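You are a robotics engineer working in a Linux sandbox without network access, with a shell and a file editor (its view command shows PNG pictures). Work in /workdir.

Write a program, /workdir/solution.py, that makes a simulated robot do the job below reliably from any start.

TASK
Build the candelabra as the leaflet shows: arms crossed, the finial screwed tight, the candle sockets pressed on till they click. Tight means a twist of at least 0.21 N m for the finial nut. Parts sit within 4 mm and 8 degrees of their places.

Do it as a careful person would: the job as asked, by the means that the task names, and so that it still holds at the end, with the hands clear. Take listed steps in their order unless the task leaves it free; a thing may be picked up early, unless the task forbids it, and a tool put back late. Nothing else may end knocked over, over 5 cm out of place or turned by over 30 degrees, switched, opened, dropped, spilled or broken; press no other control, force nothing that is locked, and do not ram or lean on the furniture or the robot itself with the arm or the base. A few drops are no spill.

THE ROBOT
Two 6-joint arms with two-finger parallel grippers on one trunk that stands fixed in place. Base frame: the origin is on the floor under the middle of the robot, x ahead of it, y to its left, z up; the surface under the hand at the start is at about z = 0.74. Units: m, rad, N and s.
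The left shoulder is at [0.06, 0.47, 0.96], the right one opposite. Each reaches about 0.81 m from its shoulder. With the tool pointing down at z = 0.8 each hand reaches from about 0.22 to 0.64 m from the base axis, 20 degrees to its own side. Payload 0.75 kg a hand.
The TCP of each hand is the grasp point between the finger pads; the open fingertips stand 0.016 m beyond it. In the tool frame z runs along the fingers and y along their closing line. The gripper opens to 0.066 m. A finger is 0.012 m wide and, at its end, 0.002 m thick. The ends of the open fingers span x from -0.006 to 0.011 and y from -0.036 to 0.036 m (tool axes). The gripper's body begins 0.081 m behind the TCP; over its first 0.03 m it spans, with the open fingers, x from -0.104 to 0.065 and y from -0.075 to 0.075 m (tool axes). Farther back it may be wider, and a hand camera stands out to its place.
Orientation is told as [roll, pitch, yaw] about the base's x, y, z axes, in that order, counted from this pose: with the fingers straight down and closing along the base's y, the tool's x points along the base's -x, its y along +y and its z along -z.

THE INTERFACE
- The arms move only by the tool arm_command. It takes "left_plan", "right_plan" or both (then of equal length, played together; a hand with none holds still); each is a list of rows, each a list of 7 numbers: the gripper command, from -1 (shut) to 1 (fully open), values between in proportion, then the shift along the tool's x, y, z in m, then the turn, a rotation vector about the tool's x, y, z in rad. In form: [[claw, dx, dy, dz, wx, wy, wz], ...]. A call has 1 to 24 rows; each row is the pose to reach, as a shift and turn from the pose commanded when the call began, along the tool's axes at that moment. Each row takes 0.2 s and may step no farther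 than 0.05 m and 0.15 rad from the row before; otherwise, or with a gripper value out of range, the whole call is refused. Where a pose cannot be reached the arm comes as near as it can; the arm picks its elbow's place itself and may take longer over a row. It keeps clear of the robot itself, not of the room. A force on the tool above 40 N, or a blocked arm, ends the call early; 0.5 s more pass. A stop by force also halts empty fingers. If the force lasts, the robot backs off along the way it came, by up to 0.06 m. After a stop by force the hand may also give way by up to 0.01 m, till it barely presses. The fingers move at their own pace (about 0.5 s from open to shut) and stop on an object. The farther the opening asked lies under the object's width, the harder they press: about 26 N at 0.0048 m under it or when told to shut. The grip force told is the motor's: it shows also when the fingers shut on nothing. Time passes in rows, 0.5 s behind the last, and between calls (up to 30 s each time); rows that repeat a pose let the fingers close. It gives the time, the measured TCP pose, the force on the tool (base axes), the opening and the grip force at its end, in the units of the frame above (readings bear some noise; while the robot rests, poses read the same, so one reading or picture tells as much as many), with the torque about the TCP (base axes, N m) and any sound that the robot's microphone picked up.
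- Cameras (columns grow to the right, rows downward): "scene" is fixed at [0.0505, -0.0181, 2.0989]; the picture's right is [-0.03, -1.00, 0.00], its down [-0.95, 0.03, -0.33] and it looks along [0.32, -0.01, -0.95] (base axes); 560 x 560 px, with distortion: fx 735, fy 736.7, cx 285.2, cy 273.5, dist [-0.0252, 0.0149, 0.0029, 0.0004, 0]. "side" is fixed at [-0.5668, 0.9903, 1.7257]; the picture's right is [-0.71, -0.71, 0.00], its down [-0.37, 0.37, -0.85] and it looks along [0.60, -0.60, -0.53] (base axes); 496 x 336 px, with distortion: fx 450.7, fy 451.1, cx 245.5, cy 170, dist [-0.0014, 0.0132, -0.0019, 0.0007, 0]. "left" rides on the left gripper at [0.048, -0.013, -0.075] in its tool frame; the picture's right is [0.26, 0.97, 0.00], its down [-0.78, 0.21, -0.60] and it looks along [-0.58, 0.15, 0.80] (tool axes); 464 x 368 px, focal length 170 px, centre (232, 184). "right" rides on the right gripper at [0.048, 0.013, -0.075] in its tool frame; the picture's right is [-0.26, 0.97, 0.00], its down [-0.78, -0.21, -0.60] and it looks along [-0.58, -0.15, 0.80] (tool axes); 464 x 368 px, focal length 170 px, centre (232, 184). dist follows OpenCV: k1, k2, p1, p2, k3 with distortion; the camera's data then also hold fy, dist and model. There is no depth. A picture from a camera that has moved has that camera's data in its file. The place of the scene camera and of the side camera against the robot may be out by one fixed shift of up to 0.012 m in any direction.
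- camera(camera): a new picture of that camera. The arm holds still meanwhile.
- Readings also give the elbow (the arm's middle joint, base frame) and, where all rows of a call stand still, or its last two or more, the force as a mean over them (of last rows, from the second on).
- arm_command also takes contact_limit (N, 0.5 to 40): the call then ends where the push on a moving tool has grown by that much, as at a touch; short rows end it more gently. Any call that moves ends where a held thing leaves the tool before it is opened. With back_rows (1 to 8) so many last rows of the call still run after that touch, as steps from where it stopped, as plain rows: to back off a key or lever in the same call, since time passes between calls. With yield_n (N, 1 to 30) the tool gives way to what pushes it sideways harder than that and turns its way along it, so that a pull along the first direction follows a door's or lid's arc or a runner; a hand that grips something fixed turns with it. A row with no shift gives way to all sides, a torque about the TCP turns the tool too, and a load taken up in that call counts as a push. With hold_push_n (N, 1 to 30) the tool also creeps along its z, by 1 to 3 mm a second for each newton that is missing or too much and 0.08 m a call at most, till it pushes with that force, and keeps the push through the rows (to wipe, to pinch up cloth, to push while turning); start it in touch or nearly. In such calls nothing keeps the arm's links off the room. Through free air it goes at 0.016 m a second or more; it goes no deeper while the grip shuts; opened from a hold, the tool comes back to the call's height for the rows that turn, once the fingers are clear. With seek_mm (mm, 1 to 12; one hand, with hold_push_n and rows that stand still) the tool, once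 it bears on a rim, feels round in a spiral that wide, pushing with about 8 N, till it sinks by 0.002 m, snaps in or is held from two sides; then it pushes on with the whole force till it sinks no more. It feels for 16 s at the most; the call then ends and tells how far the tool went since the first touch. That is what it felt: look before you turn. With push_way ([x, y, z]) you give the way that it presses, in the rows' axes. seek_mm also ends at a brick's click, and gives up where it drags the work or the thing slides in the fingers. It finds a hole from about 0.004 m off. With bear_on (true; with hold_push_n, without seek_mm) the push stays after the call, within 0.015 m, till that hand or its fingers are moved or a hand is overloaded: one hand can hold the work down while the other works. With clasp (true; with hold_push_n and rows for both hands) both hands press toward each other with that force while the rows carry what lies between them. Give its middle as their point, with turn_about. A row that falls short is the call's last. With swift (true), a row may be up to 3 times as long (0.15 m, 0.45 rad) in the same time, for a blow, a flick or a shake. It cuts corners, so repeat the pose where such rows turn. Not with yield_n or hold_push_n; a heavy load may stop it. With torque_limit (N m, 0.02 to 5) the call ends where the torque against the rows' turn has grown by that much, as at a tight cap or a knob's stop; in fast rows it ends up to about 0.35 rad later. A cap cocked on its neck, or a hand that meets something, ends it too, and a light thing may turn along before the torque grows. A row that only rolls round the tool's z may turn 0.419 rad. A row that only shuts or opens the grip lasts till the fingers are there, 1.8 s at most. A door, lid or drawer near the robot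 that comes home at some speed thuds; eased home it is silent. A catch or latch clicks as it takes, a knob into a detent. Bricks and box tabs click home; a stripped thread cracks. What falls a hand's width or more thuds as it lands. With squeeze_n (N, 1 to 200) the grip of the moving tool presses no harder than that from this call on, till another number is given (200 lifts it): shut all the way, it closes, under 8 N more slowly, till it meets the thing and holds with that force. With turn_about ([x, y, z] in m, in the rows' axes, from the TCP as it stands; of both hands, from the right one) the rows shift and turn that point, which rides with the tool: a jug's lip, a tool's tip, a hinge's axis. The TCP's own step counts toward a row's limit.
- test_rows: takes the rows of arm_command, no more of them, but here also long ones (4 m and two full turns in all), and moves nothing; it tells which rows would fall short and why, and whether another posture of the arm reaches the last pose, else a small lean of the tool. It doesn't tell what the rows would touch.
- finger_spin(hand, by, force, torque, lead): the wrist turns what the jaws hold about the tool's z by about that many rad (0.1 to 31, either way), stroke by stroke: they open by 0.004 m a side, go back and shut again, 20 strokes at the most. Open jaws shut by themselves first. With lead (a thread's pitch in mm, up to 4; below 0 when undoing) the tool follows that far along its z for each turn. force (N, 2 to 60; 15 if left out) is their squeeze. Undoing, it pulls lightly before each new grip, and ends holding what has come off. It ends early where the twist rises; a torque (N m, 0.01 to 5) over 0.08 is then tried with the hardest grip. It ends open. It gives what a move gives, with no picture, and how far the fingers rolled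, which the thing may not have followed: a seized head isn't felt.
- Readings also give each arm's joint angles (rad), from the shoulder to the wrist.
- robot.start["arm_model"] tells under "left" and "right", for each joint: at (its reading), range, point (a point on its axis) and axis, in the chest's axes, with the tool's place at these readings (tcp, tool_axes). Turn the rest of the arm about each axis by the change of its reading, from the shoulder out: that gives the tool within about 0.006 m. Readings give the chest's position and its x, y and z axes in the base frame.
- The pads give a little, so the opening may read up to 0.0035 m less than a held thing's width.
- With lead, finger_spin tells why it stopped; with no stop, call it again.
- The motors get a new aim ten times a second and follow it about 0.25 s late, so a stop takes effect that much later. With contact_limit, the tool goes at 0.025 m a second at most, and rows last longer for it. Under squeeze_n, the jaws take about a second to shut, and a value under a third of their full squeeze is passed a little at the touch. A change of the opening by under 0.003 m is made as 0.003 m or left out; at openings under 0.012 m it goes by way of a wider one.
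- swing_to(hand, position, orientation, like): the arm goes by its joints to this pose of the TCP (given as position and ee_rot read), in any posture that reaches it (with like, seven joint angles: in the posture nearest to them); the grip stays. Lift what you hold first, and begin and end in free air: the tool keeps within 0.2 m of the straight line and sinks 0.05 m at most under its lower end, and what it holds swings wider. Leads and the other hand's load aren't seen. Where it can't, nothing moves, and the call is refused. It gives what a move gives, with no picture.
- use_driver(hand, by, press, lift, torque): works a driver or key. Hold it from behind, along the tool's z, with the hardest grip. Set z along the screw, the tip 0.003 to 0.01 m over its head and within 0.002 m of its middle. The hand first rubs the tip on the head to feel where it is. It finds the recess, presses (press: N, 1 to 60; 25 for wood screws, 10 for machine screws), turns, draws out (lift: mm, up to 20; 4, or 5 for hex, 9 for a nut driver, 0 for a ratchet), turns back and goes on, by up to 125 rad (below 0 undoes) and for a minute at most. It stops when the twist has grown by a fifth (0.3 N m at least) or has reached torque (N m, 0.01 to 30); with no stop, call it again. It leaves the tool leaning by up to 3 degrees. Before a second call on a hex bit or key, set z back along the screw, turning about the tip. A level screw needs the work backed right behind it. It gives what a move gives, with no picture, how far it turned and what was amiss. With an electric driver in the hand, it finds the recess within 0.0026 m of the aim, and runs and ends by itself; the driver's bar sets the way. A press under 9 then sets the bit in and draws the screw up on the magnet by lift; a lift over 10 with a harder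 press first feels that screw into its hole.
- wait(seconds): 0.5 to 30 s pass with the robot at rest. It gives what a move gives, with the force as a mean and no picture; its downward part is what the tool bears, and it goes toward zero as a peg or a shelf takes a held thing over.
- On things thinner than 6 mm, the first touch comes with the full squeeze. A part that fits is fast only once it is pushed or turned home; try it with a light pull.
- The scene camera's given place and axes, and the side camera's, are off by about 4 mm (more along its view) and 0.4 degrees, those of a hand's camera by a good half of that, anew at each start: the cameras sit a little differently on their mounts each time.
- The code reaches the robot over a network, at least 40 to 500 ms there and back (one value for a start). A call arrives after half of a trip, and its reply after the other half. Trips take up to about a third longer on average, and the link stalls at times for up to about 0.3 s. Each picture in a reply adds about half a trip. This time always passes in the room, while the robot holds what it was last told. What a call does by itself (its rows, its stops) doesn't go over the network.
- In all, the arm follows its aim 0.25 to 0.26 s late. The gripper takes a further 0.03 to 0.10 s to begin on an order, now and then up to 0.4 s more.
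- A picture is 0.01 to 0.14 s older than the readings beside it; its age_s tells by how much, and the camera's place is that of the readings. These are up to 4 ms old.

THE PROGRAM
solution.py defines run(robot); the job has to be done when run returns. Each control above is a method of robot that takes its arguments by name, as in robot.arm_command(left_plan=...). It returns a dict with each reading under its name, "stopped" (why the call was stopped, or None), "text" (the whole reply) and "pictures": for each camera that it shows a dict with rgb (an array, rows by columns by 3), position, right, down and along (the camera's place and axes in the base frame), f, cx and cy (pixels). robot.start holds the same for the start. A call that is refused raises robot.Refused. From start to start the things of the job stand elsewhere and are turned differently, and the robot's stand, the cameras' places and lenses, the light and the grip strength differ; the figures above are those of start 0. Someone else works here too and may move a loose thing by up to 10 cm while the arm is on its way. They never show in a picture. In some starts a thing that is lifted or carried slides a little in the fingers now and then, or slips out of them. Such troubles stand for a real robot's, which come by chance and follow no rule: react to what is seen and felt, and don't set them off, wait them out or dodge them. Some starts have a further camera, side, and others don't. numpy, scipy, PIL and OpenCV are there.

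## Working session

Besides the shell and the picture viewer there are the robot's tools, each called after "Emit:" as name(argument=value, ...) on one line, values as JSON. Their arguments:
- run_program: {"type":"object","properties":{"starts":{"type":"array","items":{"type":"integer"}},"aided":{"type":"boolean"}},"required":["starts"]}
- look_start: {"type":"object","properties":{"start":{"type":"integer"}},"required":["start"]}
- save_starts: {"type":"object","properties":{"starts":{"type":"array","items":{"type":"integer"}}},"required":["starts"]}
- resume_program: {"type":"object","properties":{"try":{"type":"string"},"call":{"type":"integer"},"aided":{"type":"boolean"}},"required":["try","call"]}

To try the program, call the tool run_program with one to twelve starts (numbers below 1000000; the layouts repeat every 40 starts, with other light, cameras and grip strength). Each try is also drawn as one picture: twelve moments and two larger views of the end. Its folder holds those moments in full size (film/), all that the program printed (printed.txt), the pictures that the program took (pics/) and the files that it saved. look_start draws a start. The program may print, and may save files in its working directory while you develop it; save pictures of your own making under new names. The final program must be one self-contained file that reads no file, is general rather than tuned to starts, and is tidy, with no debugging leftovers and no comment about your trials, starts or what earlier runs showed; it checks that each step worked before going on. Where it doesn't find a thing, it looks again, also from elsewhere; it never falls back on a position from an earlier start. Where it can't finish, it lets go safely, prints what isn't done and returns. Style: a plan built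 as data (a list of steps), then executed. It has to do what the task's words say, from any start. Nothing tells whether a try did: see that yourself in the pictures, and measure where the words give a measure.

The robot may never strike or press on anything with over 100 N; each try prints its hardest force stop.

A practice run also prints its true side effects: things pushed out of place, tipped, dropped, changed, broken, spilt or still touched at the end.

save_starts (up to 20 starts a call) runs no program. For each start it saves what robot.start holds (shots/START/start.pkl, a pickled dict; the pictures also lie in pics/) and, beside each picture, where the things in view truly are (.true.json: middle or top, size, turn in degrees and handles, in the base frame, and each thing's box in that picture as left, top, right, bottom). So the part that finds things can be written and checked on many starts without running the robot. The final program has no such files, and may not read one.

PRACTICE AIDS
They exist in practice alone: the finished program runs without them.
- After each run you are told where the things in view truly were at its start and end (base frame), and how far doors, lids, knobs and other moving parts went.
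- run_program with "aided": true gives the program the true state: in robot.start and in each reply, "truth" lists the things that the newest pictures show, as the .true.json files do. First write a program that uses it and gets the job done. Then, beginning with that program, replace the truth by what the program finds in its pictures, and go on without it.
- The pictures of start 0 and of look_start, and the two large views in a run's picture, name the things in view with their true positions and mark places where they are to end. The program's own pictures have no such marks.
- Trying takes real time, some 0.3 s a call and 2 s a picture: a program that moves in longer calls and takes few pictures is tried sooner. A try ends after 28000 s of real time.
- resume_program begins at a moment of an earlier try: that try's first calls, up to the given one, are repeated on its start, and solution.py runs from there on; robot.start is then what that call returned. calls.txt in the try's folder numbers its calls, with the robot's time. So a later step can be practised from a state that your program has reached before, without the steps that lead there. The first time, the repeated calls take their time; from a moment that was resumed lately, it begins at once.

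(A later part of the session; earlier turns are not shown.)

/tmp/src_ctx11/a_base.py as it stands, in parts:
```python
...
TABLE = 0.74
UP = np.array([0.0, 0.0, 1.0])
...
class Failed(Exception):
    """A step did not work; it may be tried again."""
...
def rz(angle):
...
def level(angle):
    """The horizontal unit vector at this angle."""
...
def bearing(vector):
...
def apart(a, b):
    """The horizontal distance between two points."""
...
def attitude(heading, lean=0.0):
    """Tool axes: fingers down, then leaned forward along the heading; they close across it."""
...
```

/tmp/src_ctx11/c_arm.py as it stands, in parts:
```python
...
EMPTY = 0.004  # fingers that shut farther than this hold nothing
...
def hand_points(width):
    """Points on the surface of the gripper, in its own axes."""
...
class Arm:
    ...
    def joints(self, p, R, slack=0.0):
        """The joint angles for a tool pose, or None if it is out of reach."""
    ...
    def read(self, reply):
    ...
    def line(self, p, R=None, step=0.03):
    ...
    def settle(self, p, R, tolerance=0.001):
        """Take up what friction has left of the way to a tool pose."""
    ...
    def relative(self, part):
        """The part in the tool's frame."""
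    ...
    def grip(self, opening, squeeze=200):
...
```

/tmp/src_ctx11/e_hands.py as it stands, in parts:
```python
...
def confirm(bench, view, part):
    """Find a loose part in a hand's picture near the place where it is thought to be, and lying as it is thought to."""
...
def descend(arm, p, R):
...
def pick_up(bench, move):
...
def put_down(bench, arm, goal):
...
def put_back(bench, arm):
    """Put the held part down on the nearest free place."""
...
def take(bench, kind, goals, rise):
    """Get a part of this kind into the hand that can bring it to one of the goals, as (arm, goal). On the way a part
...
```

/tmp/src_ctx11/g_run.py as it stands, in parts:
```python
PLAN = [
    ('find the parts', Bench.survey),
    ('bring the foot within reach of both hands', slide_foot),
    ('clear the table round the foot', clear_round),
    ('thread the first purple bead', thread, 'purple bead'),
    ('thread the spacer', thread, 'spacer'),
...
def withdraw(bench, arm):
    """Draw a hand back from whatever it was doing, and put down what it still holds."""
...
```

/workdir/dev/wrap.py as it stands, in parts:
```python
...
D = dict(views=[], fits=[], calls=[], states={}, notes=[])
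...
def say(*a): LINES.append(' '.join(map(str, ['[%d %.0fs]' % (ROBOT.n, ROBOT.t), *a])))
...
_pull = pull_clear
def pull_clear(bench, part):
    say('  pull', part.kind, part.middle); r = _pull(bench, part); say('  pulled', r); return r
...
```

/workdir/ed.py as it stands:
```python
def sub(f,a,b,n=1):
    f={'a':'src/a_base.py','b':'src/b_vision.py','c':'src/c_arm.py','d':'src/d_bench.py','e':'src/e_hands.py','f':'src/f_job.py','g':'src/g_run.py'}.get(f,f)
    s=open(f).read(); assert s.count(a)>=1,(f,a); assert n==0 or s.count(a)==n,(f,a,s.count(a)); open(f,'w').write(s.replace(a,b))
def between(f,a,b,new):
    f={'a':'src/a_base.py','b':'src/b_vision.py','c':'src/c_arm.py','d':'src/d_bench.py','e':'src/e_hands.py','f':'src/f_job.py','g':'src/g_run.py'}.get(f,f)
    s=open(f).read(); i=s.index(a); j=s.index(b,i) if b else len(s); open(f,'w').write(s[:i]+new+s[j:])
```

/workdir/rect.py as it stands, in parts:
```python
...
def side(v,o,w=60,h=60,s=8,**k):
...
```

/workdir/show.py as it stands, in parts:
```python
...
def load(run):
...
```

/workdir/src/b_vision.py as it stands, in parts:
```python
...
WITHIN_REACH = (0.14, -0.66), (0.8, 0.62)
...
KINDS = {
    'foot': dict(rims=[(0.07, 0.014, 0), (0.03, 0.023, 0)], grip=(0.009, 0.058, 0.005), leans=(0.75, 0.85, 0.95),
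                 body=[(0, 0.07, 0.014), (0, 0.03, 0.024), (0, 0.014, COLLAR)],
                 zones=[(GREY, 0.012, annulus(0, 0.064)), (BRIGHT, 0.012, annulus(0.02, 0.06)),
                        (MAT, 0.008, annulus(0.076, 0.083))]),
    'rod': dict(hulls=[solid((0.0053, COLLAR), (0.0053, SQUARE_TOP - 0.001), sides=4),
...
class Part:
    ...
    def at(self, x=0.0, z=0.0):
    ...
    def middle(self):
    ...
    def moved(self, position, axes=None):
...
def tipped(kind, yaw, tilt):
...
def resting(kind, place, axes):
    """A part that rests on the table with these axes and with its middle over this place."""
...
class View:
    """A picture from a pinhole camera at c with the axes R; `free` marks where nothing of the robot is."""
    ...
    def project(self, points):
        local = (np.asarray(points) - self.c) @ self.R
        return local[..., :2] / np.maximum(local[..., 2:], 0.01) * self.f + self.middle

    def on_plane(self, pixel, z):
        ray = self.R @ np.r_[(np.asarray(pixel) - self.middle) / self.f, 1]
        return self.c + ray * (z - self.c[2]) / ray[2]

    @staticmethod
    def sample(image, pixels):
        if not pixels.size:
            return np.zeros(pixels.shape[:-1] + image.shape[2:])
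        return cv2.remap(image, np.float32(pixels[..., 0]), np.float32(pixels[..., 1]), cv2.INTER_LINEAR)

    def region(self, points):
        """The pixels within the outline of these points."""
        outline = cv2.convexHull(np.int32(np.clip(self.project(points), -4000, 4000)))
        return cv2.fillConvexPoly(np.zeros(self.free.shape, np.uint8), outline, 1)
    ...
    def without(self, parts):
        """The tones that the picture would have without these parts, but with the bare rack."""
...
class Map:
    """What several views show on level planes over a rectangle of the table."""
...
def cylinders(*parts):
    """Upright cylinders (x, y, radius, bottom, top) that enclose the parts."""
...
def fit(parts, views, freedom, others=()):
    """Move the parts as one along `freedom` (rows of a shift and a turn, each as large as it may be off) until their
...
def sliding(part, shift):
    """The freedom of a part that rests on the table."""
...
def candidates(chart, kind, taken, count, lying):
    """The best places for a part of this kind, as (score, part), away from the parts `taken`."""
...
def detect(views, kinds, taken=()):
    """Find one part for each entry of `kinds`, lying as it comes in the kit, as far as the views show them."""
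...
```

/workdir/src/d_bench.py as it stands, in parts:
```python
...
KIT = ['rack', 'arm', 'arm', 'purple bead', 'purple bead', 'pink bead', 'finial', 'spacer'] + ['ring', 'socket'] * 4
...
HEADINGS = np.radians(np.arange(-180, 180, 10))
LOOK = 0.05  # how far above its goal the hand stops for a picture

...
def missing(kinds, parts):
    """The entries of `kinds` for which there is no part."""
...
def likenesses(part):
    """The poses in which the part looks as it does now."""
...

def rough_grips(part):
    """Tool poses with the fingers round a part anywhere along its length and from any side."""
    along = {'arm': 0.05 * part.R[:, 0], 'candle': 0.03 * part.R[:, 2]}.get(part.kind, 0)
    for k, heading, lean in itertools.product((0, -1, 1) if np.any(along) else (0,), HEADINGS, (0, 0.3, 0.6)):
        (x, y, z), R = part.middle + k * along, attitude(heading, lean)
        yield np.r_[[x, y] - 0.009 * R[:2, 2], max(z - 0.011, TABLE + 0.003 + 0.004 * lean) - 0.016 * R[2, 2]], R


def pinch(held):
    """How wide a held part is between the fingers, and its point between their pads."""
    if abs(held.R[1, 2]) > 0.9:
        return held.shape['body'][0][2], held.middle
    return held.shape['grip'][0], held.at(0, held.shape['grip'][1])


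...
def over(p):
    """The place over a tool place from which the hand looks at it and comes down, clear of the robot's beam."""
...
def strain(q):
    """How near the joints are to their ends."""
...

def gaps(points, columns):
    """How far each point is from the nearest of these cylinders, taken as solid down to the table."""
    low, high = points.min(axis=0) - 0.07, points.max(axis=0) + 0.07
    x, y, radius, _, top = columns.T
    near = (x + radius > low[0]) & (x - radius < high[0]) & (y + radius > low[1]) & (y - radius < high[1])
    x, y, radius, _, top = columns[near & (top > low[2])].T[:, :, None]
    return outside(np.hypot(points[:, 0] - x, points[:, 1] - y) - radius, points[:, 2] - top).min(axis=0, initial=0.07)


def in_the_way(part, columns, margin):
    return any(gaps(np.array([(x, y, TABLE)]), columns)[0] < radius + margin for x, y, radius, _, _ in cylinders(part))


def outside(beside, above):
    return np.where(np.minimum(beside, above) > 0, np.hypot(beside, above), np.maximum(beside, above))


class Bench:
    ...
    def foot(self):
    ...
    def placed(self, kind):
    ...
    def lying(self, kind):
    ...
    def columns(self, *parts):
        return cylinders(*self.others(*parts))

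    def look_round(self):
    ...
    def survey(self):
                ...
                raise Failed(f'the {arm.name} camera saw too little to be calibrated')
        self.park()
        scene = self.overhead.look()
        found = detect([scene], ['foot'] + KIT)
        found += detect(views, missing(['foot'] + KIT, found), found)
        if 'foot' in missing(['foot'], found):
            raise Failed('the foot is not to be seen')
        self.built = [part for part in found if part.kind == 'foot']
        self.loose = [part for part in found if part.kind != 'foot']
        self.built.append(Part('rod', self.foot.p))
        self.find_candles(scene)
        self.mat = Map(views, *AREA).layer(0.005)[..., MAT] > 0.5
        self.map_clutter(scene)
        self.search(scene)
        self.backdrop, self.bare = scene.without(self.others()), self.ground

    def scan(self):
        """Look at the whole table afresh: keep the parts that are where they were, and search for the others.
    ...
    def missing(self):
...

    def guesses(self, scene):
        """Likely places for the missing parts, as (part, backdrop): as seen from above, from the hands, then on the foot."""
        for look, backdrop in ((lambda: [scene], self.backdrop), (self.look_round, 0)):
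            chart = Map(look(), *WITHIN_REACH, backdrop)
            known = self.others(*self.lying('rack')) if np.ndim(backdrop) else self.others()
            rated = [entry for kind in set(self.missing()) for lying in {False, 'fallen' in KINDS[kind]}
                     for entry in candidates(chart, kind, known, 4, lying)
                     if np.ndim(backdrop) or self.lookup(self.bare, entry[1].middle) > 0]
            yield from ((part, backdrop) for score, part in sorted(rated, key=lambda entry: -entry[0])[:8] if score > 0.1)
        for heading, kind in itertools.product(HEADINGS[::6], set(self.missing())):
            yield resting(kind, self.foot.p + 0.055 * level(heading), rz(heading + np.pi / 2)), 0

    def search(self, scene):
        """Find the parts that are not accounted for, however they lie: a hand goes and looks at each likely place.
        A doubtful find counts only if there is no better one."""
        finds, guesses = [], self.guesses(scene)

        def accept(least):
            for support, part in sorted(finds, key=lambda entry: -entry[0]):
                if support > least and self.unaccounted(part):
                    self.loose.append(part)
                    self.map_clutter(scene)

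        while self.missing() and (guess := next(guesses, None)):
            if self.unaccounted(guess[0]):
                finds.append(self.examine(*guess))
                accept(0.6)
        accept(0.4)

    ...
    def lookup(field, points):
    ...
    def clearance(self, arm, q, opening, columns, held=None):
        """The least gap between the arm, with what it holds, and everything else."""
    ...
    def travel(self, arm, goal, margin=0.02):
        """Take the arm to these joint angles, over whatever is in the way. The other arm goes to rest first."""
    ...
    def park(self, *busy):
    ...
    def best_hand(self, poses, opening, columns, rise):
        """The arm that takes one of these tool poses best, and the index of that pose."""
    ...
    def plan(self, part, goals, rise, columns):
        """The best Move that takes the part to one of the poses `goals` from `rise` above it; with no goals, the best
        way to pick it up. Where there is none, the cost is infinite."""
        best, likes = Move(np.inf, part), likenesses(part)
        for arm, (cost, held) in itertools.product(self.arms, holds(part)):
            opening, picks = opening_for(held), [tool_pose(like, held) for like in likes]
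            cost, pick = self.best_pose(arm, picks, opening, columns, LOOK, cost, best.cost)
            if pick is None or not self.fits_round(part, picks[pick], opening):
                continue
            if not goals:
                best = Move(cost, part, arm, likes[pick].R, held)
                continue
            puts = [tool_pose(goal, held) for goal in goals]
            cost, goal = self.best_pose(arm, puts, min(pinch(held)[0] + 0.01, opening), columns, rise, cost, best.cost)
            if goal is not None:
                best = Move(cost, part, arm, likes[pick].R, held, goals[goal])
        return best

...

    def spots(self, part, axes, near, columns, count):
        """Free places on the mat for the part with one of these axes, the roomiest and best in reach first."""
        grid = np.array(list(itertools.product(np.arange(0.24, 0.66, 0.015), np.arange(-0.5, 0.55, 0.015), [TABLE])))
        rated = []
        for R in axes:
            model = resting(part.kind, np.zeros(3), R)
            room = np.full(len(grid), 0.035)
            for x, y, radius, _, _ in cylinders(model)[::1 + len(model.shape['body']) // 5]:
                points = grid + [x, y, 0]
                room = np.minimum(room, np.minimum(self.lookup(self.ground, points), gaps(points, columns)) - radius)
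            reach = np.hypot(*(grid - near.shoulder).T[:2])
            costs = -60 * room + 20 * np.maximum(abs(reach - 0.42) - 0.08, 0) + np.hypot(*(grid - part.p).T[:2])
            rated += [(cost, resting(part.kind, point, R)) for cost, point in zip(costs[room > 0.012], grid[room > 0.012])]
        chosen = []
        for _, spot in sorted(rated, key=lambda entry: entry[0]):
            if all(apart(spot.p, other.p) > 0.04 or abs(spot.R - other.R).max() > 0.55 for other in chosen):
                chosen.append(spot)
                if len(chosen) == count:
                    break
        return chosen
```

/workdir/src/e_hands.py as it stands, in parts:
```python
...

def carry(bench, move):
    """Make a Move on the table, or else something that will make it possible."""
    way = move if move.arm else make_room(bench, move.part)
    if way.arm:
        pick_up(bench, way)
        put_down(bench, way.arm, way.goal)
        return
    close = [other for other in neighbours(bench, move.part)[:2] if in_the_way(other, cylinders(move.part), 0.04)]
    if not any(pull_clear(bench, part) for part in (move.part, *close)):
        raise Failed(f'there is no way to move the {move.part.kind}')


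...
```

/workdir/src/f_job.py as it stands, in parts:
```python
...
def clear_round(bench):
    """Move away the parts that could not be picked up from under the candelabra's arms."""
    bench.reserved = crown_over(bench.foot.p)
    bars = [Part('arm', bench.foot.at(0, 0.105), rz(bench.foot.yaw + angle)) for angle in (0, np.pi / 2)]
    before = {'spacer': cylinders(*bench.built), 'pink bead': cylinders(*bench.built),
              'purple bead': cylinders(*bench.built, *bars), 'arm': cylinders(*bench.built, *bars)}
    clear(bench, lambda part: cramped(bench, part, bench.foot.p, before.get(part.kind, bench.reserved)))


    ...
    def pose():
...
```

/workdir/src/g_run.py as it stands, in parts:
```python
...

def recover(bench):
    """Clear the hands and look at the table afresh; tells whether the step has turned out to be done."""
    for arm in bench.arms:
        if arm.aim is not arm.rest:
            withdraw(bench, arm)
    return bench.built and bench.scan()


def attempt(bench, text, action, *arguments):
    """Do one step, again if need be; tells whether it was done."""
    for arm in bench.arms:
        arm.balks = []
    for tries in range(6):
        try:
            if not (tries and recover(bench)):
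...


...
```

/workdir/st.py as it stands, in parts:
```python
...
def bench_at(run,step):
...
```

```bash
cd /workdir; sed -i 's/count + 2, kind == .finial.) if count/count + 12, kind == '"'finial'"') if count/' src/b_vision.py; grep -n "count + 12" src/b_vision.py; ./mk.py dev; cat > t43.py <<'EOF'
# survey detection margins over all logged runs -> /tmp/surv.pkl
exec(open('/workdir/st.py').read())
import glob,pickle,os,multiprocessing as mp
def get(run):
    try: D=load(run); S=[v for v in D['views'] if v['h']=='scene'][1]
    except Exception: return None
    if S['by']!='survey': return None
    w=View(dict(S['pic'],rgb=S['rgb'])); w.c,w.R=S['c'],S['R']
    return run,dict(S['pic'],rgb=S['rgb']),S['c'],S['R'],S['truth']
def one(o):
    run,pic,c,R,T=o; v=View(pic); v.c,v.R=c,R
    F=detect([v],['foot']+KIT); G=detect([v],['ring','socket','spacer','finial','pink bead','purple bead'],F)
    return run,[(p.kind,p.score,p.p) for p in F],[(p.kind,p.score,p.p) for p in G]
if __name__=='__main__':
    cv2.setNumThreads(1)
    if not os.path.exists('/tmp/surv.pkl'):
        runs=[r[5:] for r in sorted(glob.glob('runs/0[3-6]*')) if os.path.exists(r+'/log.pkl')]
        S=[x for x in map(get,runs) if x]; S=list({x[0].split('_')[1]:x for x in S}.values()); pickle.dump(S,open('/tmp/surv.pkl','wb'))
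    S=pickle.load(open('/tmp/surv.pkl','rb'))
    with mp.Pool(2) as pool: R=pool.map(one,S,1)
    pickle.dump(R,open('/tmp/survR.pkl','wb')); print(len(R))
    for run,F,G in R:
        lo=min(F,key=lambda e:e[1]); hi=max(G,key=lambda e:e[1],default=('',0,np.zeros(3)))
        if lo[1]<.55 or hi[1]>.36 or len(F)<17: print(run,len(F),'low',lo[0],'%.2f'%lo[1],lo[2][:2].round(2),'next',hi[0],'%.2f'%hi[1],hi[2][:2].round(2))
EOF
time python t43.py
```

```text
542:        for score, part in candidates(chart, kind, [*taken, *found], count + 12, kind == 'finial') if count else ():
60
053_start4 17 low foot 0.44 [ 0.23 -0.08] next socket 0.21 [ 0.26 -0.55]
061_start5 17 low ring 0.54 [ 0.31 -0.02] next socket 0.26 [ 0.37 -0.49]
056_start6 17 low rack 0.53 [ 0.48 -0.26] next socket 0.21 [ 0.48 -0.64]
046_start7 17 low foot 0.31 [0.4  0.07] next socket 0.30 [ 0.4  -0.55]
056_start9 17 low ring 0.52 [ 0.33 -0.12] next socket 0.28 [ 0.56 -0.52]
053_start11 17 low ring 0.21 [ 0.43 -0.33] next socket 0.21 [ 0.52 -0.54]
058_start12 17 low foot 0.42 [0.45 0.07] next socket 0.36 [ 0.29 -0.61]
053_start13 17 low rack 0.33 [ 0.62 -0.28] next socket 0.28 [ 0.65 -0.39]
061_start17 17 low rack 0.49 [ 0.5  -0.25] next socket 0.23 [ 0.28 -0.59]
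061_start20 17 low socket 0.47 [ 0.3  -0.01] next socket 0.25 [ 0.4  -0.49]
054_start21 17 low ring 0.33 [0.45 0.11] next socket 0.17 [0.78 0.46]
057_start22 17 low socket 0.50 [0.21 0.05] next socket 0.34 [ 0.44 -0.56]
056_start23 17 low socket 0.53 [ 0.55 -0.12] next socket 0.27 [ 0.26 -0.54]
054_start24 17 low foot 0.52 [0.53 0.06] next socket 0.35 [ 0.34 -0.56]
056_start27 17 low purple bead 0.49 [0.28 0.35] next socket 0.23 [ 0.49 -0.62]
061_start28 17 low ring 0.34 [ 0.2  -0.29] next ring 0.15 [0.57 0.16]
056_start32 17 low rack 0.50 [ 0.52 -0.21] next ring 0.17 [0.7  0.17]
057_start33 17 low ring 0.54 [ 0.27 -0.11] next socket 0.35 [ 0.49 -0.51]
061_start34 17 low foot 0.53 [ 0.41 -0.  ] next socket 0.29 [ 0.49 -0.6 ]
057_start36 17 low socket 0.44 [ 0.33 -0.15] next socket 0.23 [0.37 0.49]
057_start37 17 low foot 0.49 [0.41 0.1 ] next socket 0.31 [ 0.41 -0.46]
057_start38 17 low arm 0.21 [0.53 0.47] next socket 0.32 [ 0.49 -0.56]
062_start46 17 low socket 0.53 [ 0.38 -0.18] next socket 0.18 [ 0.48 -0.64]
063_start44 17 low finial 0.36 [0.55 0.41] next socket 0.30 [ 0.44 -0.55]
063_start47 17 low rack 0.50 [ 0.48 -0.26] next socket 0.28 [ 0.63 -0.61]
063_start48 17 low socket 0.42 [ 0.2 -0.3] next socket 0.27 [ 0.4  -0.48]
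063_start51 17 low socket 0.53 [ 0.56 -0.16] next socket 0.21 [ 0.4  -0.54]
064_start124 17 low finial 0.41 [0.59 0.44] next socket 0.18 [ 0.43 -0.55]
064_start129 17 low rack 0.50 [ 0.55 -0.11] next spacer 0.29 [ 0.67 -0.27]
064_start132 17 low socket 0.50 [ 0.56 -0.06] next spacer 0.14 [ 0.64 -0.11]
066_start208 17 low socket 0.50 [ 0.2  -0.31] next socket 0.38 [ 0.45 -0.5 ]
real	6m15.831s
user	11m53.393s
sys	0m6.730s
```

```bash
cd /workdir; cat > /tmp/e5.py <<'EOF'
from ed import *
sub('b','count + 12,','count + 10,')
sub('d','''        self.loose = [part for part in found if part.kind != 'foot']
''','''        self.loose = [part for part in found if part.kind == 'rack' or part.kind != 'foot' and part.score > 0.5]
''')
sub('d','''        self.backdrop, self.bare = scene.without(self.others()), self.ground
''','''        if not self.missing():
            self.backdrop, self.bare = scene.without(self.others()), self.ground
''')
between('d','    def guesses(self, scene):','    def search','''    def guesses(self, scene):
        """Likely places for the missing parts, as (part, backdrop): as seen from above, from the hands, then on the foot."""
        for look, backdrop in ((lambda: [scene], self.backdrop), (self.look_round, 0)):
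            views, others = look(), self.others()
            chart, known = Map(views, *WITHIN_REACH, backdrop), self.others(*self.lying('rack') * np.ndim(backdrop))
            rated = [(score * (0.3 + fit([part], views, sliding(part, 0.002), others)), part)
                     for kind in sorted(set(self.missing())) for lying in {False, 'fallen' in KINDS[kind]}
                     for score, part in candidates(chart, kind, known, 12, lying)
                     if score > 0.1 and (np.ndim(backdrop) or self.lookup(self.bare, part.middle) > 0)]
            yield from ((part, backdrop) for _, part in sorted(rated, key=lambda entry: -entry[0])[:8])
        for heading, kind in itertools.product(HEADINGS[::6], sorted(set(self.missing()))):
            yield resting(kind, self.foot.p + 0.055 * level(heading), rz(heading + np.pi / 2)), 0

''')
sub('d','''            chart, known = Map(views, *WITHIN_REACH, backdrop), self.others(*self.lying('rack') * np.ndim(backdrop))
''','''            chart = Map(views, *WITHIN_REACH, backdrop)
            known = self.others(*self.lying('rack')) if np.ndim(backdrop) else others
''')
between('g','def recover','def attempt','''def clear_hands(bench):
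    for arm in bench.arms:
        if arm.aim is not arm.rest:
            withdraw(bench, arm)
    bench.park()


def recover(bench):
    """Clear the hands and look at the table afresh; tells whether the step has turned out to be done."""
    clear_hands(bench)
    return bench.built and bench.scan()


''')
sub('g','''            recover(bench)
    print''','''            clear_hands(bench)
    print''')
# true 3-D gaps
between('d','def gaps(points','def in_the_way','''def gaps(points, columns):
    """How far each point is from the nearest of these cylinders."""
    low, high = points.min(axis=0) - 0.07, points.max(axis=0) + 0.07
    x, y, radius, _, top = columns.T
    near = (x + radius > low[0]) & (x - radius < high[0]) & (y + radius > low[1]) & (y - radius < high[1])
    x, y, radius, bottom, top = columns[near & (top > low[2])].T[:, :, None]
    beyond = np.maximum(points[:, 2] - top, np.where(bottom > TABLE + 0.08, bottom - points[:, 2], -1))
    return outside(np.hypot(points[:, 0] - x, points[:, 1] - y) - radius, beyond).min(axis=0, initial=0.07)


def grounded(columns):
    """The cylinders with the room under them, which a hand from above cannot get at."""
    return np.minimum(columns, [np.inf, np.inf, np.inf, TABLE, np.inf])


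''')
sub('d','''        return cylinders(*self.others(*parts))
''','''        return grounded(cylinders(*self.others(*parts)))
''')
sub('f','''    before = {'spacer': cylinders(*bench.built), 'pink bead': cylinders(*bench.built),
              'purple bead': cylinders(*bench.built, *bars), 'arm': cylinders(*bench.built, *bars)}
''','''    bare, crossed = cylinders(*bench.built), grounded(cylinders(*bench.built, *bars))
    before = {'spacer': bare, 'pink bead': bare, 'purple bead': crossed, 'arm': crossed}
''')
EOF
python /tmp/e5.py; grep -n "cylinders(" src/[def]_*.py | cut -c1-170
```

```text
src/d_bench.py:118:    return any(gaps(np.array([(x, y, TABLE)]), columns)[0] < radius + margin for x, y, radius, _, _ in cylinders(part))
src/d_bench.py:153:        return grounded(cylinders(*self.others(*parts)))
src/d_bench.py:247:        views, others = self.look_at(parts[0].middle, cylinders(parts[-1])[:, 4].max() - 0.015), self.others()
src/d_bench.py:294:        views, others = self.look_at(guess.middle, cylinders(guess)[:, 4].max()), self.others()
src/d_bench.py:340:            mat |= chart.covered(part, 0.012 + 0.4 * (cylinders(part)[:, 4].max() - TABLE) * (part in self.loose))
src/d_bench.py:450:        return gaps(pose[0] + hand_points(round(opening, 3)) @ pose[1].T, cylinders(part)).min() > 0.002
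src/d_bench.py:459:            for x, y, radius, _, _ in cylinders(model)[::1 + len(model.shape['body']) // 5]:
src/e_hands.py:146:                                        for column in cylinders(other)))
src/e_hands.py:156:            return min((set_aside(bench, neighbour, None, cylinders(part) + [0, 0, 0.12, 0, 0]) for neighbour in group),
src/e_hands.py:191:    close = [other for other in neighbours(bench, move.part)[:2] if in_the_way(other, cylinders(move.part), 0.04)]
src/f_job.py:64:    columns = np.vstack([columns, cylinders(*bench.lying('rack'), *bench.lying('candle'))])
src/f_job.py:72:    foot = cylinders(*(part.moved(station) for part in bench.built))
src/f_job.py:81:    bare, crossed = cylinders(*bench.built), grounded(cylinders(*bench.built, *bars))
```

```bash
cd /workdir; cat > /tmp/e6.py <<'EOF'
from ed import *
between('d','def rough_grips','def pinch(','''def rough_grips(part, leans, opening):
    """Tool poses with the fingers round a part anywhere along its length and from any side."""
    along = {'arm': 0.05 * part.R[:, 0], 'candle': 0.03 * part.R[:, 2]}.get(part.kind, 0)
    for k, heading, lean in itertools.product((0, -1, 1) if np.any(along) else (0,), HEADINGS, leans):
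        (x, y, z), R = part.middle + k * along, attitude(heading, lean)
        p = np.r_[[x, y] - 0.009 * R[:2, 2], max(z - 0.011, TABLE + 0.003 + 0.006 * abs(lean)) - 0.016 * R[2, 2]]
        if fits_round(part, (p, R), opening - 0.004):
            yield p, R


def fits_round(part, pose, opening):
    """Whether the open hand at this pose keeps clear of the part that it is to take."""
    return gaps(pose[0] + hand_points(round(opening, 3)) @ pose[1].T, cylinders(part)).min() > 0.002


''')
between('d','    @staticmethod\n    def fits_round','    def spots','')
sub('d','not self.fits_round(','not fits_round(')
between('e','def pull_clear','def carry','''def seize(bench, arm, part, opening):
    """Count a part as held if the fingers have closed on something."""
    if not EMPTY < arm.width < opening - 0.003:
        raise Failed(f'the fingers did not close on the {part.kind}')
    arm.held = arm.relative(part)
    bench.loose.remove(part)


def pull_clear(bench, part):
    """Pinch a part wherever the fingers get round it, and lay it on a free place; tells whether there was a way."""
    for opening in OPENINGS:
        poses = list(rough_grips(part, (0, 0.3, 0.6, 0.8), opening))
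        arm, index = bench.best_hand(poses, opening, bench.columns(part), LOOK)
        if index is not None:
            break
    else:
        return False
    (p, R), before, arm.opening = poses[index], part.middle, opening
    bench.travel(arm, arm.joints(over(p), R, 0.05))
    confirm(bench, arm.look(), part)
    descend(arm, p + part.middle - before, R)
    arm.grip(0)
    seize(bench, arm, part, opening)
    arm.line(over(arm.p), R, 0.015)
    put_back(bench, arm)
    return True


def way_out(bench, arm, part, p, R, opening):
    """The level way back from a tool pose under the candelabra, as (cost, the place where there is free air above)."""
    true, columns = cylinders(*bench.others(part)), bench.columns(part)
    held, gap = part.moved(R.T @ (part.p - p), R.T @ part.R), 0.02
    for place in p - np.outer(np.arange(0, 0.17, 0.012), level(bearing(R[:, 2]))):
        q, above = arm.joints(place, R), arm.joints(place + LOOK * UP, R)
        if q is None or (gap := min(gap, bench.clearance(arm, q, opening, true, held))) < 0.003:
            break
        if above is not None and min(bench.clearance(arm, joints, opening, columns, held) for joints in (q, above)) > 0.014:
            return strain(q) + 3 * (1 - gap / 0.02) ** 2 + sum(abs(above - balk).max() < 0.4 for balk in arm.balks), place
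    return np.inf, p


def draw_out(bench, part):
    """Reach in under the candelabra's arms for a part, and lay it on a free place; tells whether there was a way."""
    options = [(*way_out(bench, arm, part, p, R, opening), arm, p, R, opening) for opening in OPENINGS[1:]
               for p, R in rough_grips(part, (0.85, 0.7, -0.55), opening - 0.004) for arm in bench.arms]
    cost, start, arm, p, R, opening = min(options, key=lambda option: option[0], default=[np.inf] * 6)
    if cost == np.inf:
        return False
    arm.opening = opening
    bench.travel(arm, arm.joints(start + LOOK * UP, R))
    descend(arm, start + 0.003 * UP, R)
    with contextlib.suppress(Failed):
        arm.line(p + 0.002 * UP, R, 0.01)
        arm.settle(p, R, 0.0015)
        arm.grip(0)
        seize(bench, arm, part, opening)
        arm.line(start + 0.006 * UP, R, 0.01)
    arm.line(start + 0.006 * UP, R)
    arm.line(start + LOOK * UP, R, 0.015)
    if not arm.held or arm.width < EMPTY:
        raise Failed(f'the {part.kind} did not come out from under the arms')
    put_back(bench, arm)
    return True


''')
sub('e','''    if not any(pull_clear(bench, part) for part in (move.part, *close)):''','''    if not any(pull(bench, part) for part in (move.part, *close) for pull in (pull_clear, draw_out)):''')
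sub('d','''LOOK = 0.05 ''','''OPENINGS = 0.026, 0.036, 0.046, 0.056, 0.066
LOOK = 0.05 ''')
EOF
python /tmp/e6.py; ./mk.py dev; cat > t44.py <<'EOF'
# which places near the finished crown can be reached, and how
exec(open('/workdir/st.py').read())
b=bench_at(sys.argv[1],int(sys.argv[2])); b.loose=[p for p in b.loose if p.kind in('rack','candle')]; print(b.foot.p,np.degrees(b.placed('arm')[0].yaw),[p.p.round(2) for p in b.lying('rack')])
for kind,tilt in (('ring',0),('socket',0),('socket',np.pi/2),('candle',np.pi/2)):
  for r in (.1,.12,.145):
    row=''; t0=time.time()
    for h in np.radians(np.arange(-120,121,20)):
        part=resting(kind,b.foot.p+r*level(h),tipped(kind,h+np.pi/2,tilt))
        if in_the_way(part,cylinders(b.foot,*b.loose),0) or part.middle[0]<.2: row+=' '; continue
        if b.plan(part,[],0,b.columns()).cost<np.inf: row+='P'; continue
        if any(b.best_hand(list(rough_grips(part,(0,.3,.6,.8),o)),o,b.columns(),LOOK)[1] is not None for o in OPENINGS): row+='p'; continue
        c=min([way_out(b,arm,part,p,R,o)[0] for o in OPENINGS[1:] for p,R in rough_grips(part,(.85,.7,-.55),o-.004) for arm in b.arms],default=np.inf)
        row+='.' if c==np.inf else str(min(int(c),9))
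    print(kind,'%.1f'%tilt,r,'|'+row+'|','%.0fs'%(time.time()-t0))
EOF
python t44.py 062_start41 15;python t44.py 062_start53 23
```

```text
[0.3311 0.0236 0.7398] 21.531068059986985 [array([ 0.52, -0.15,  0.74])]
ring 0.0 0.1 |PP22....2PP22| 9s
ring 0.0 0.12 |PPP012.1PPPP1| 7s
ring 0.0 0.145 |PPPP2P0PPPPP0| 4s
socket 0.0 0.1 |PP12....1PP02| 18s
socket 0.0 0.12 |PP0012.1PPPP1| 14s
socket 0.0 0.145 |PPPPPPPPPPPP0| 4s
socket 1.6 0.1 |pp12....1pp12| 11s
socket 1.6 0.12 |pp0012.1pPp01| 10s
socket 1.6 0.145 |pPPp1.0pPPPP0| 5s
candle 1.6 0.1 |0.p.2..pp10p0| 25s
candle 1.6 0.12 |p0p2111ppppp0| 19s
candle 1.6 0.145 |PPppp0pppPPPp| 5s
[0.3165 0.027  0.7422] 135.27469445953915 [array([ 0.62, -0.28,  0.74])]
ring 0.0 0.1 |2PP2...211PP2| 10s
ring 0.0 0.12 |PPPPP1000PPPP| 6s
ring 0.0 0.145 |PPPPPPPPPPPPP| 3s
socket 0.0 0.1 |1PP2..1110PP1| 18s
socket 0.0 0.12 |PPPP10P00PPPP| 10s
socket 0.0 0.145 |PPPPPPPPPPPPP| 3s
socket 1.6 0.1 |2pp2..2110pp2| 11s
socket 1.6 0.12 |0pPp100000pPp| 10s
socket 1.6 0.145 |pPPPppppppPPP| 2s
candle 1.6 0.1 |p0.p10010p10p| 26s
candle 1.6 0.12 |pp1pp0p00p0pp| 18s
candle 1.6 0.145 |pPPPpPppppPPP| 2s
```

```bash
cd /workdir; cat > dev/under.py <<'EOF'
RNG = np.random.default_rng()
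def misplace(bench):
    clear_round(bench); n = 0
    for k, kind in zip(RNG.permutation(4), RNG.permutation(['ring', 'socket', 'ring', 'socket'])):
        for _ in range(8):
            spot = resting(kind, bench.foot.p + RNG.uniform(.105, .125) * level(bench.foot.yaw + k * np.pi / 2 + RNG.uniform(-.3, .3)), np.eye(3))
            if spot.p[0] < .225 or in_the_way(spot, bench.columns(*bench.built), .015): continue
            moves = [bench.plan(p, likenesses(spot), LOOK, bench.columns(p)) for p in bench.lying(kind) if apart(p.p, bench.foot.p) > .15]
            m = min(moves, key=lambda m: m.cost)
            if m.cost < 4:
                pick_up(bench, m); put_down(bench, m.arm, m.goal); say('  PUT', kind, spot.p); break
PLAN[2] = ('misplace', misplace)
_draw = draw_out
def draw_out(bench, part):
    say('  draw', part.kind, part.middle); r = _draw(bench, part); say('  drawn', r); return r
EOF
./mk.py dev extra=dev/under.py
```

```text
(no output)
```

Emit:
run_program(starts=[208,202,207,201], aided=true)

```text
start 208: the program ran to its end; ended at 2414 s after 1056 calls; force stops 6, the hardest at 56 N; side effects: none; picture: runs/067_start208/film.png
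truly, at the start (base frame, m): candelabra foot middle [0.287, 0.05, 0.824], turned 69.0 degrees; faceted bead middle [0.504, 0.489, 0.754], turned -143.0 degrees; gem spacer middle [0.481, 0.399, 0.746], turned 70.0 degrees; faceted bead middle [0.203, 0.194, 0.754], turned 35.0 degrees; candelabra arm middle [0.459, 0.233, 0.763], turned 163.0 degrees; faceted bead middle [0.342, 0.396, 0.754], turned 146.0 degrees; candelabra arm middle [0.348, 0.32, 0.763], turned 0.0 degrees; drip ring middle [0.331, -0.229, 0.747], turned -117.0 degrees; taper candle middle [0.433, -0.068, 0.8], turned -84.0 degrees; drip ring middle [0.338, -0.132, 0.747], turned -169.0 degrees; taper candle middle [0.439, -0.12, 0.8], turned -84.0 degrees; drip ring middle [0.581, -0.176, 0.747], turned -88.0 degrees; taper candle middle [0.444, -0.171, 0.8], turned -84.0 degrees; drip ring middle [0.428, 0.027, 0.747], turned 115.0 degrees; taper candle middle [0.45, -0.223, 0.8], turned -84.0 degrees; finial nut middle [0.527, 0.328, 0.755], turned 108.0 degrees
truly, at the end (base frame, m): candelabra foot middle [0.31, 0.03, 0.824], turned 60.0 degrees; faceted bead middle [0.31, 0.029, 0.788], turned -22.0 degrees; gem spacer middle [0.31, 0.03, 0.808], turned 81.0 degrees; faceted bead middle [0.309, 0.03, 0.829], turned 45.0 degrees; candelabra arm middle [0.309, 0.03, 0.866], turned -120.0 degrees; faceted bead middle [0.309, 0.03, 0.871], turned -64.0 degrees; candelabra arm middle [0.309, 0.03, 0.908], turned -31.0 degrees; drip ring middle [0.228, 0.079, 0.924], turned 83.0 degrees; taper candle middle [0.433, -0.068, 0.8], turned -84.0 degrees; drip ring middle [0.356, 0.112, 0.882], turned 37.0 degrees; taper candle middle [0.439, -0.12, 0.8], turned -84.0 degrees; drip ring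 middle [0.39, -0.019, 0.924], turned -107.0 degrees; taper candle middle [0.444, -0.171, 0.8], turned -84.0 degrees; drip ring middle [0.263, -0.054, 0.882], turned -56.0 degrees; taper candle middle [0.45, -0.223, 0.8], turned -84.0 degrees; finial nut middle [0.31, 0.03, 0.921], turned 68.0 degrees
[723 1595s] The finial is tightened to 0.40 N m.
[999 2141s]   ! arm_command ['stops so far: 1, the hardest at 50 N', 'stopped in row 22 (right hand): the force on the tool passed its limit at 50 N (
[999 2141s] Could not put on socket 4: stopped in row 22 (right hand): the force on the tool passed its limit at 50 N (the readings are from after the
[1009 2193s]   ! arm_command ['stops so far: 2, the hardest at 56 N', 'stopped in row 14 (right hand): the force on the tool passed its limit at 56 N 
[1009 2193s] Could not put on socket 4: stopped in row 14 (right hand): the force on the tool passed its limit at 56 N (the readings are from after th
[1019 2245s]   ! arm_command ['stops so far: 3, the hardest at 56 N', 'stopped in row 14 (right hand): the force on the tool passed its limit at 51 N 
[1019 2245s] Could not put on socket 4: stopped in row 14 (right hand): the force on the tool passed its limit at 51 N (the readings are from after th
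[1029 2297s]   ! arm_command ['stops so far: 4, the hardest at 56 N', 'stopped in row 14 (right hand): the force on the tool passed its limit at 46 N 
[1029 2297s] Could not put on socket 4: stopped in row 14 (right hand): the force on the tool passed its limit at 46 N (the readings are from after th
[1039 2349s]   ! arm_command ['stops so far: 5, the hardest at 56 N', 'stopped in row 14 (right hand): the force on the tool passed its limit at 56 N 
[1039 2349s] Could not put on socket 4: stopped in row 14 (right hand): the force on the tool passed its limit at 56 N (the readings are from after th
[1049 2401s]   ! arm_command ['stops so far: 6, the hardest at 56 N', 'stopped in row 14 (right hand): the force on the tool passed its limit at 53 N 
[1049 2401s] Could not put on socket 4: stopped in row 14 (right hand): the force on the tool passed its limit at 53 N (the readings are from after th
[1047 2362s] == step 21 put on socket 4 real 1512
end real 1578

start 202: the program ran to its end; ended at 1584 s after 868 calls; force stops 0; side effects: none; picture: runs/067_start202/film.png
truly, at the start (base frame, m): candelabra foot middle [0.467, 0.036, 0.824], turned 14.0 degrees; faceted bead middle [0.255, 0.111, 0.754], turned -116.0 degrees; gem spacer middle [0.263, 0.404, 0.746], turned 35.0 degrees; faceted bead middle [0.282, 0.322, 0.754], turned -112.0 degrees; candelabra arm middle [0.443, 0.189, 0.763], turned -175.0 degrees; faceted bead middle [0.556, 0.431, 0.754], turned 73.0 degrees; candelabra arm middle [0.456, 0.291, 0.763], turned -24.0 degrees; drip ring middle [0.294, -0.373, 0.747], turned 151.0 degrees; taper candle middle [0.493, -0.103, 0.8], turned -106.0 degrees; drip ring middle [0.359, -0.199, 0.747], turned 53.0 degrees;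 taper candle middle [0.479, -0.153, 0.8], turned -106.0 degrees; drip ring middle [0.64, -0.22, 0.747], turned 6.0 degrees; taper candle middle [0.464, -0.203, 0.8], turned -106.0 degrees; drip ring middle [0.594, -0.359, 0.747], turned -87.0 degrees; taper candle middle [0.45, -0.253, 0.8], turned -106.0 degrees; finial nut middle [0.367, 0.462, 0.755], turned -134.0 degrees
truly, at the end (base frame, m): candelabra foot middle [0.308, 0.018, 0.824], turned 16.0 degrees; faceted bead middle [0.308, 0.018, 0.871], turned 135.0 degrees; gem spacer middle [0.309, 0.018, 0.808], turned 105.0 degrees; faceted bead middle [0.309, 0.018, 0.829], turned -1.0 degrees; candelabra arm middle [0.309, 0.017, 0.908], turned -74.0 degrees; faceted bead middle [0.309, 0.017, 0.788], turned 86.0 degrees; candelabra arm middle [0.309, 0.017, 0.866], turned -161.0 degrees; drip ring middle [0.282, 0.108, 0.924], turned -42.0 degrees; taper candle middle [0.493, -0.103, 0.8], turned -106.0 degrees; drip ring middle [0.219, -0.014, 0.882], turned -72.0 degrees; taper candle middle [0.479, -0.153, 0.8], turned -106.0 degrees; drip ring middle [0.399, 0.047, 0.882], turned 79.0 degrees; taper candle middle [0.464, -0.203, 0.8], turned -106.0 degrees; drip ring middle [0.335, -0.073, 0.924], turned -46.0 degrees; taper candle middle [0.45, -0.253, 0.8], turned -106.0 degrees; finial nut middle [0.309, 0.018, 0.921], turned 178.0 degrees
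[275 448s]   ! arm_command ['stopped in row 5 (left hand): the held thing left the tool; the commanded pose is now the measured one']
[275 448s] Could not thread the second arm across the first: stopped in row 5 (left hand): the held thing left the tool; the commanded pose is now the
[333 546s] Could not start the finial on its thread: the finial is not where it was.
[493 814s] The finial is tightened to 0.39 N m.
[856 1437s] Could not put on socket 4: there is no way to move the socket.
[864 1477s] Could not put on socket 4: there is no way to move the socket.
[865 1477s] Could not put on socket 4: there is no way to move the socket.
[866 1477s] Could not put on socket 4: there is no way to move the socket.
[867 1477s] Could not put on socket 4: there is no way to move the socket.
[868 1477s] Could not put on socket 4: there is no way to move the socket.
[868 1477s] == step 21 put on socket 4 real 950
end real 985

start 207: the program ran to its end; ended at 2466 s after 1086 calls; force stops 1, the hardest at 40 N; side effects: none; picture: runs/067_start207/film.png
truly, at the start (base frame, m): candelabra foot middle [0.406, 0.068, 0.824], turned 3.0 degrees; faceted bead middle [0.593, 0.029, 0.754], turned -136.0 degrees; gem spacer middle [0.249, 0.339, 0.746], turned 109.0 degrees; faceted bead middle [0.349, 0.345, 0.754], turned -132.0 degrees; candelabra arm middle [0.392, 0.227, 0.763], turned -164.0 degrees; faceted bead middle [0.47, 0.399, 0.754], turned -152.0 degrees; candelabra arm middle [0.35, 0.469, 0.763], turned 1.0 degrees; drip ring middle [0.261, -0.093, 0.747], turned -85.0 degrees; taper candle middle [0.47, -0.181, 0.8], turned -83.0 degrees; drip ring middle [0.271, 0.102, 0.747], turned 55.0 degrees; taper candle middle [0.476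, -0.233, 0.8], turned -83.0 degrees; drip ring middle [0.38, -0.131, 0.747], turned -125.0 degrees; taper candle middle [0.482, -0.284, 0.8], turned -83.0 degrees; drip ring middle [0.383, -0.229, 0.747], turned 25.0 degrees; taper candle middle [0.489, -0.336, 0.8], turned -83.0 degrees; finial nut middle [0.541, 0.433, 0.755], turned -149.0 degrees
truly, at the end (base frame, m): candelabra foot middle [0.328, 0.02, 0.824], turned 7.0 degrees; faceted bead middle [0.328, 0.02, 0.871], turned 115.0 degrees; gem spacer middle [0.328, 0.02, 0.808], turned -158.0 degrees; faceted bead middle [0.328, 0.02, 0.829], turned -37.0 degrees; candelabra arm middle [0.328, 0.02, 0.866], turned -175.0 degrees; faceted bead middle [0.328, 0.019, 0.788], turned -156.0 degrees; candelabra arm middle [0.328, 0.02, 0.908], turned 97.0 degrees; drip ring middle [0.422, 0.028, 0.882], turned -80.0 degrees; taper candle middle [0.47, -0.181, 0.8], turned -83.0 degrees; drip ring middle [0.339, -0.074, 0.924], turned 55.0 degrees; taper candle middle [0.476, -0.233, 0.8], turned -83.0 degrees; drip ring middle [0.233, 0.012, 0.882], turned -117.0 degrees; taper candle middle [0.482, -0.284, 0.8], turned -83.0 degrees; drip ring middle [0.317, 0.114, 0.924], turned 160.0 degrees; taper candle middle [0.489, -0.336, 0.8], turned -83.0 degrees; finial nut middle [0.328, 0.02, 0.921], turned -40.0 degrees
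[528 1278s]   ! arm_command ['stopped in row 5 (left hand): the held thing left the tool; the commanded pose is now the measured one']
[528 1278s] Could not start the finial on its thread: stopped in row 5 (left hand): the held thing left the tool; the commanded pose is now the measur
[699 1583s] The finial is tightened to 0.40 N m.
[762 1700s] Could not put on drip ring 3: the pin is not to be seen.
[771 1718s]   ! arm_command ['stops so far: 1, the hardest at 40 N', 'stopped in row 5 (right hand): the force on the tool passed its limit at 40 N (t
[771 1718s] Could not put on drip ring 3: stopped in row 5 (right hand): the force on the tool passed its limit at 40 N (the readings are from after t
[784 1734s] Could not put on drip ring 3: the ring is not where it was.
[867 1942s] Could not put on drip ring 3: the pin is not to be seen.
[1074 2330s] Could not put on socket 4: there is no way to move the socket.
[1082 2367s] Could not put on socket 4: there is no way to move the socket.
[1083 2367s] Could not put on socket 4: there is no way to move the socket.
[1084 2367s] Could not put on socket 4: there is no way to move the socket.
[1085 2367s] Could not put on socket 4: there is no way to move the socket.
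[1086 2367s] Could not put on socket 4: there is no way to move the socket.
[1086 2367s] == step 21 put on socket 4 real 1614
end real 1640

start 201: the program ran to its end; ended at 8331 s after 2934 calls; force stops 0; side effects: none; picture: runs/067_start201/film.png
truly, at the start (base frame, m): candelabra foot middle [0.41, 0.08, 0.824], turned 0.0 degrees; faceted bead middle [0.484, 0.395, 0.754], turned -125.0 degrees; gem spacer middle [0.469, 0.318, 0.746], turned -137.0 degrees; faceted bead middle [0.338, 0.32, 0.754], turned 118.0 degrees; candelabra arm middle [0.45, 0.218, 0.763], turned 12.0 degrees; faceted bead middle [0.603, 0.321, 0.754], turned -28.0 degrees; candelabra arm middle [0.626, 0.172, 0.763], turned -74.0 degrees; drip ring middle [0.375, -0.216, 0.747], turned -56.0 degrees; taper candle middle [0.509, -0.074, 0.8], turned -82.0 degrees; drip ring middle [0.552, 0.014, 0.747], turned -15.0 degrees; taper candle middle [0.516, -0.126, 0.8], turned -82.0 degrees; drip ring middle [0.603, -0.325, 0.747], turned 118.0 degrees; taper candle middle [0.523, -0.178, 0.8], turned -82.0 degrees; drip ring middle [0.424, -0.069, 0.747], turned 70.0 degrees; taper candle middle [0.53, -0.229, 0.8], turned -82.0 degrees; finial nut middle [0.622, 0.461, 0.755], turned 16.0 degrees
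truly, at the end (base frame, m): candelabra foot middle [0.32, 0.029, 0.824], turned -47.0 degrees; faceted bead middle [0.32, 0.03, 0.788], turned 101.0 degrees; gem spacer middle [0.32, 0.029, 0.808], turned -76.0 degrees; faceted bead middle [0.32, 0.03, 0.829], turned -160.0 degrees; candelabra arm middle [0.32, 0.03, 0.866], turned 45.0 degrees; faceted bead middle [0.32, 0.03, 0.871], turned -66.0 degrees; candelabra arm middle [0.32, 0.029, 0.908], turned -49.0 degrees; drip ring middle [0.387, 0.096, 0.882], turned 24.0 degrees; taper candle middle [0.509, -0.074, 0.8], turned -82.0 degrees; drip ring middle [0.252, -0.037, 0.882], turned -59.0 degrees; taper candle middle [0.516, -0.126, 0.8], turned -82.0 degrees; drip ring middle [0.258, 0.102, 0.924], turned 171.0 degrees; taper candle middle [0.523, -0.178, 0.8], turned -82.0 degrees; drip ring middle [0.382, -0.043, 0.924], turned -44.0 degrees; taper candle middle [0.53, -0.229, 0.8], turned -82.0 degrees; finial nut middle [0.32, 0.029, 0.921], turned -141.0 degrees
[160 301s] Could not misplace: the socket is not where it was.
[523 1322s] Could not thread the first purple bead: the purple bead is not where it was.
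[866 2294s] Could not thread the second arm across the first: the socket is not where it was.
[1099 3077s] Could not thread the second arm across the first: the fingers did not close on the socket.
[1326 3813s] Could not thread the second arm across the first: the arm is not where it was.
[1535 4168s] The finial is tightened to 0.39 N m.
[1829 4678s] Could not put on drip ring 3: the ring sticks on the way down.
[2048 5370s] Could not put on drip ring 3: the candelabra is not where it was.
[2312 6190s] Could not put on socket 1: the socket is not where it was.
[2516 6855s] Could not put on socket 1: there is no way to move the socket.
[2724 7565s] Could not put on socket 1: there is no way to move the socket.
[2925 8256s] Could not put on socket 1: there is no way to move the socket.
[2933 8301s] Could not put on socket 1: there is no way to move the socket.
[2934 8301s] Could not put on socket 1: there is no way to move the socket.
[2934 8301s] == step 15 put on socket 1 real 5502
end real 5569
```

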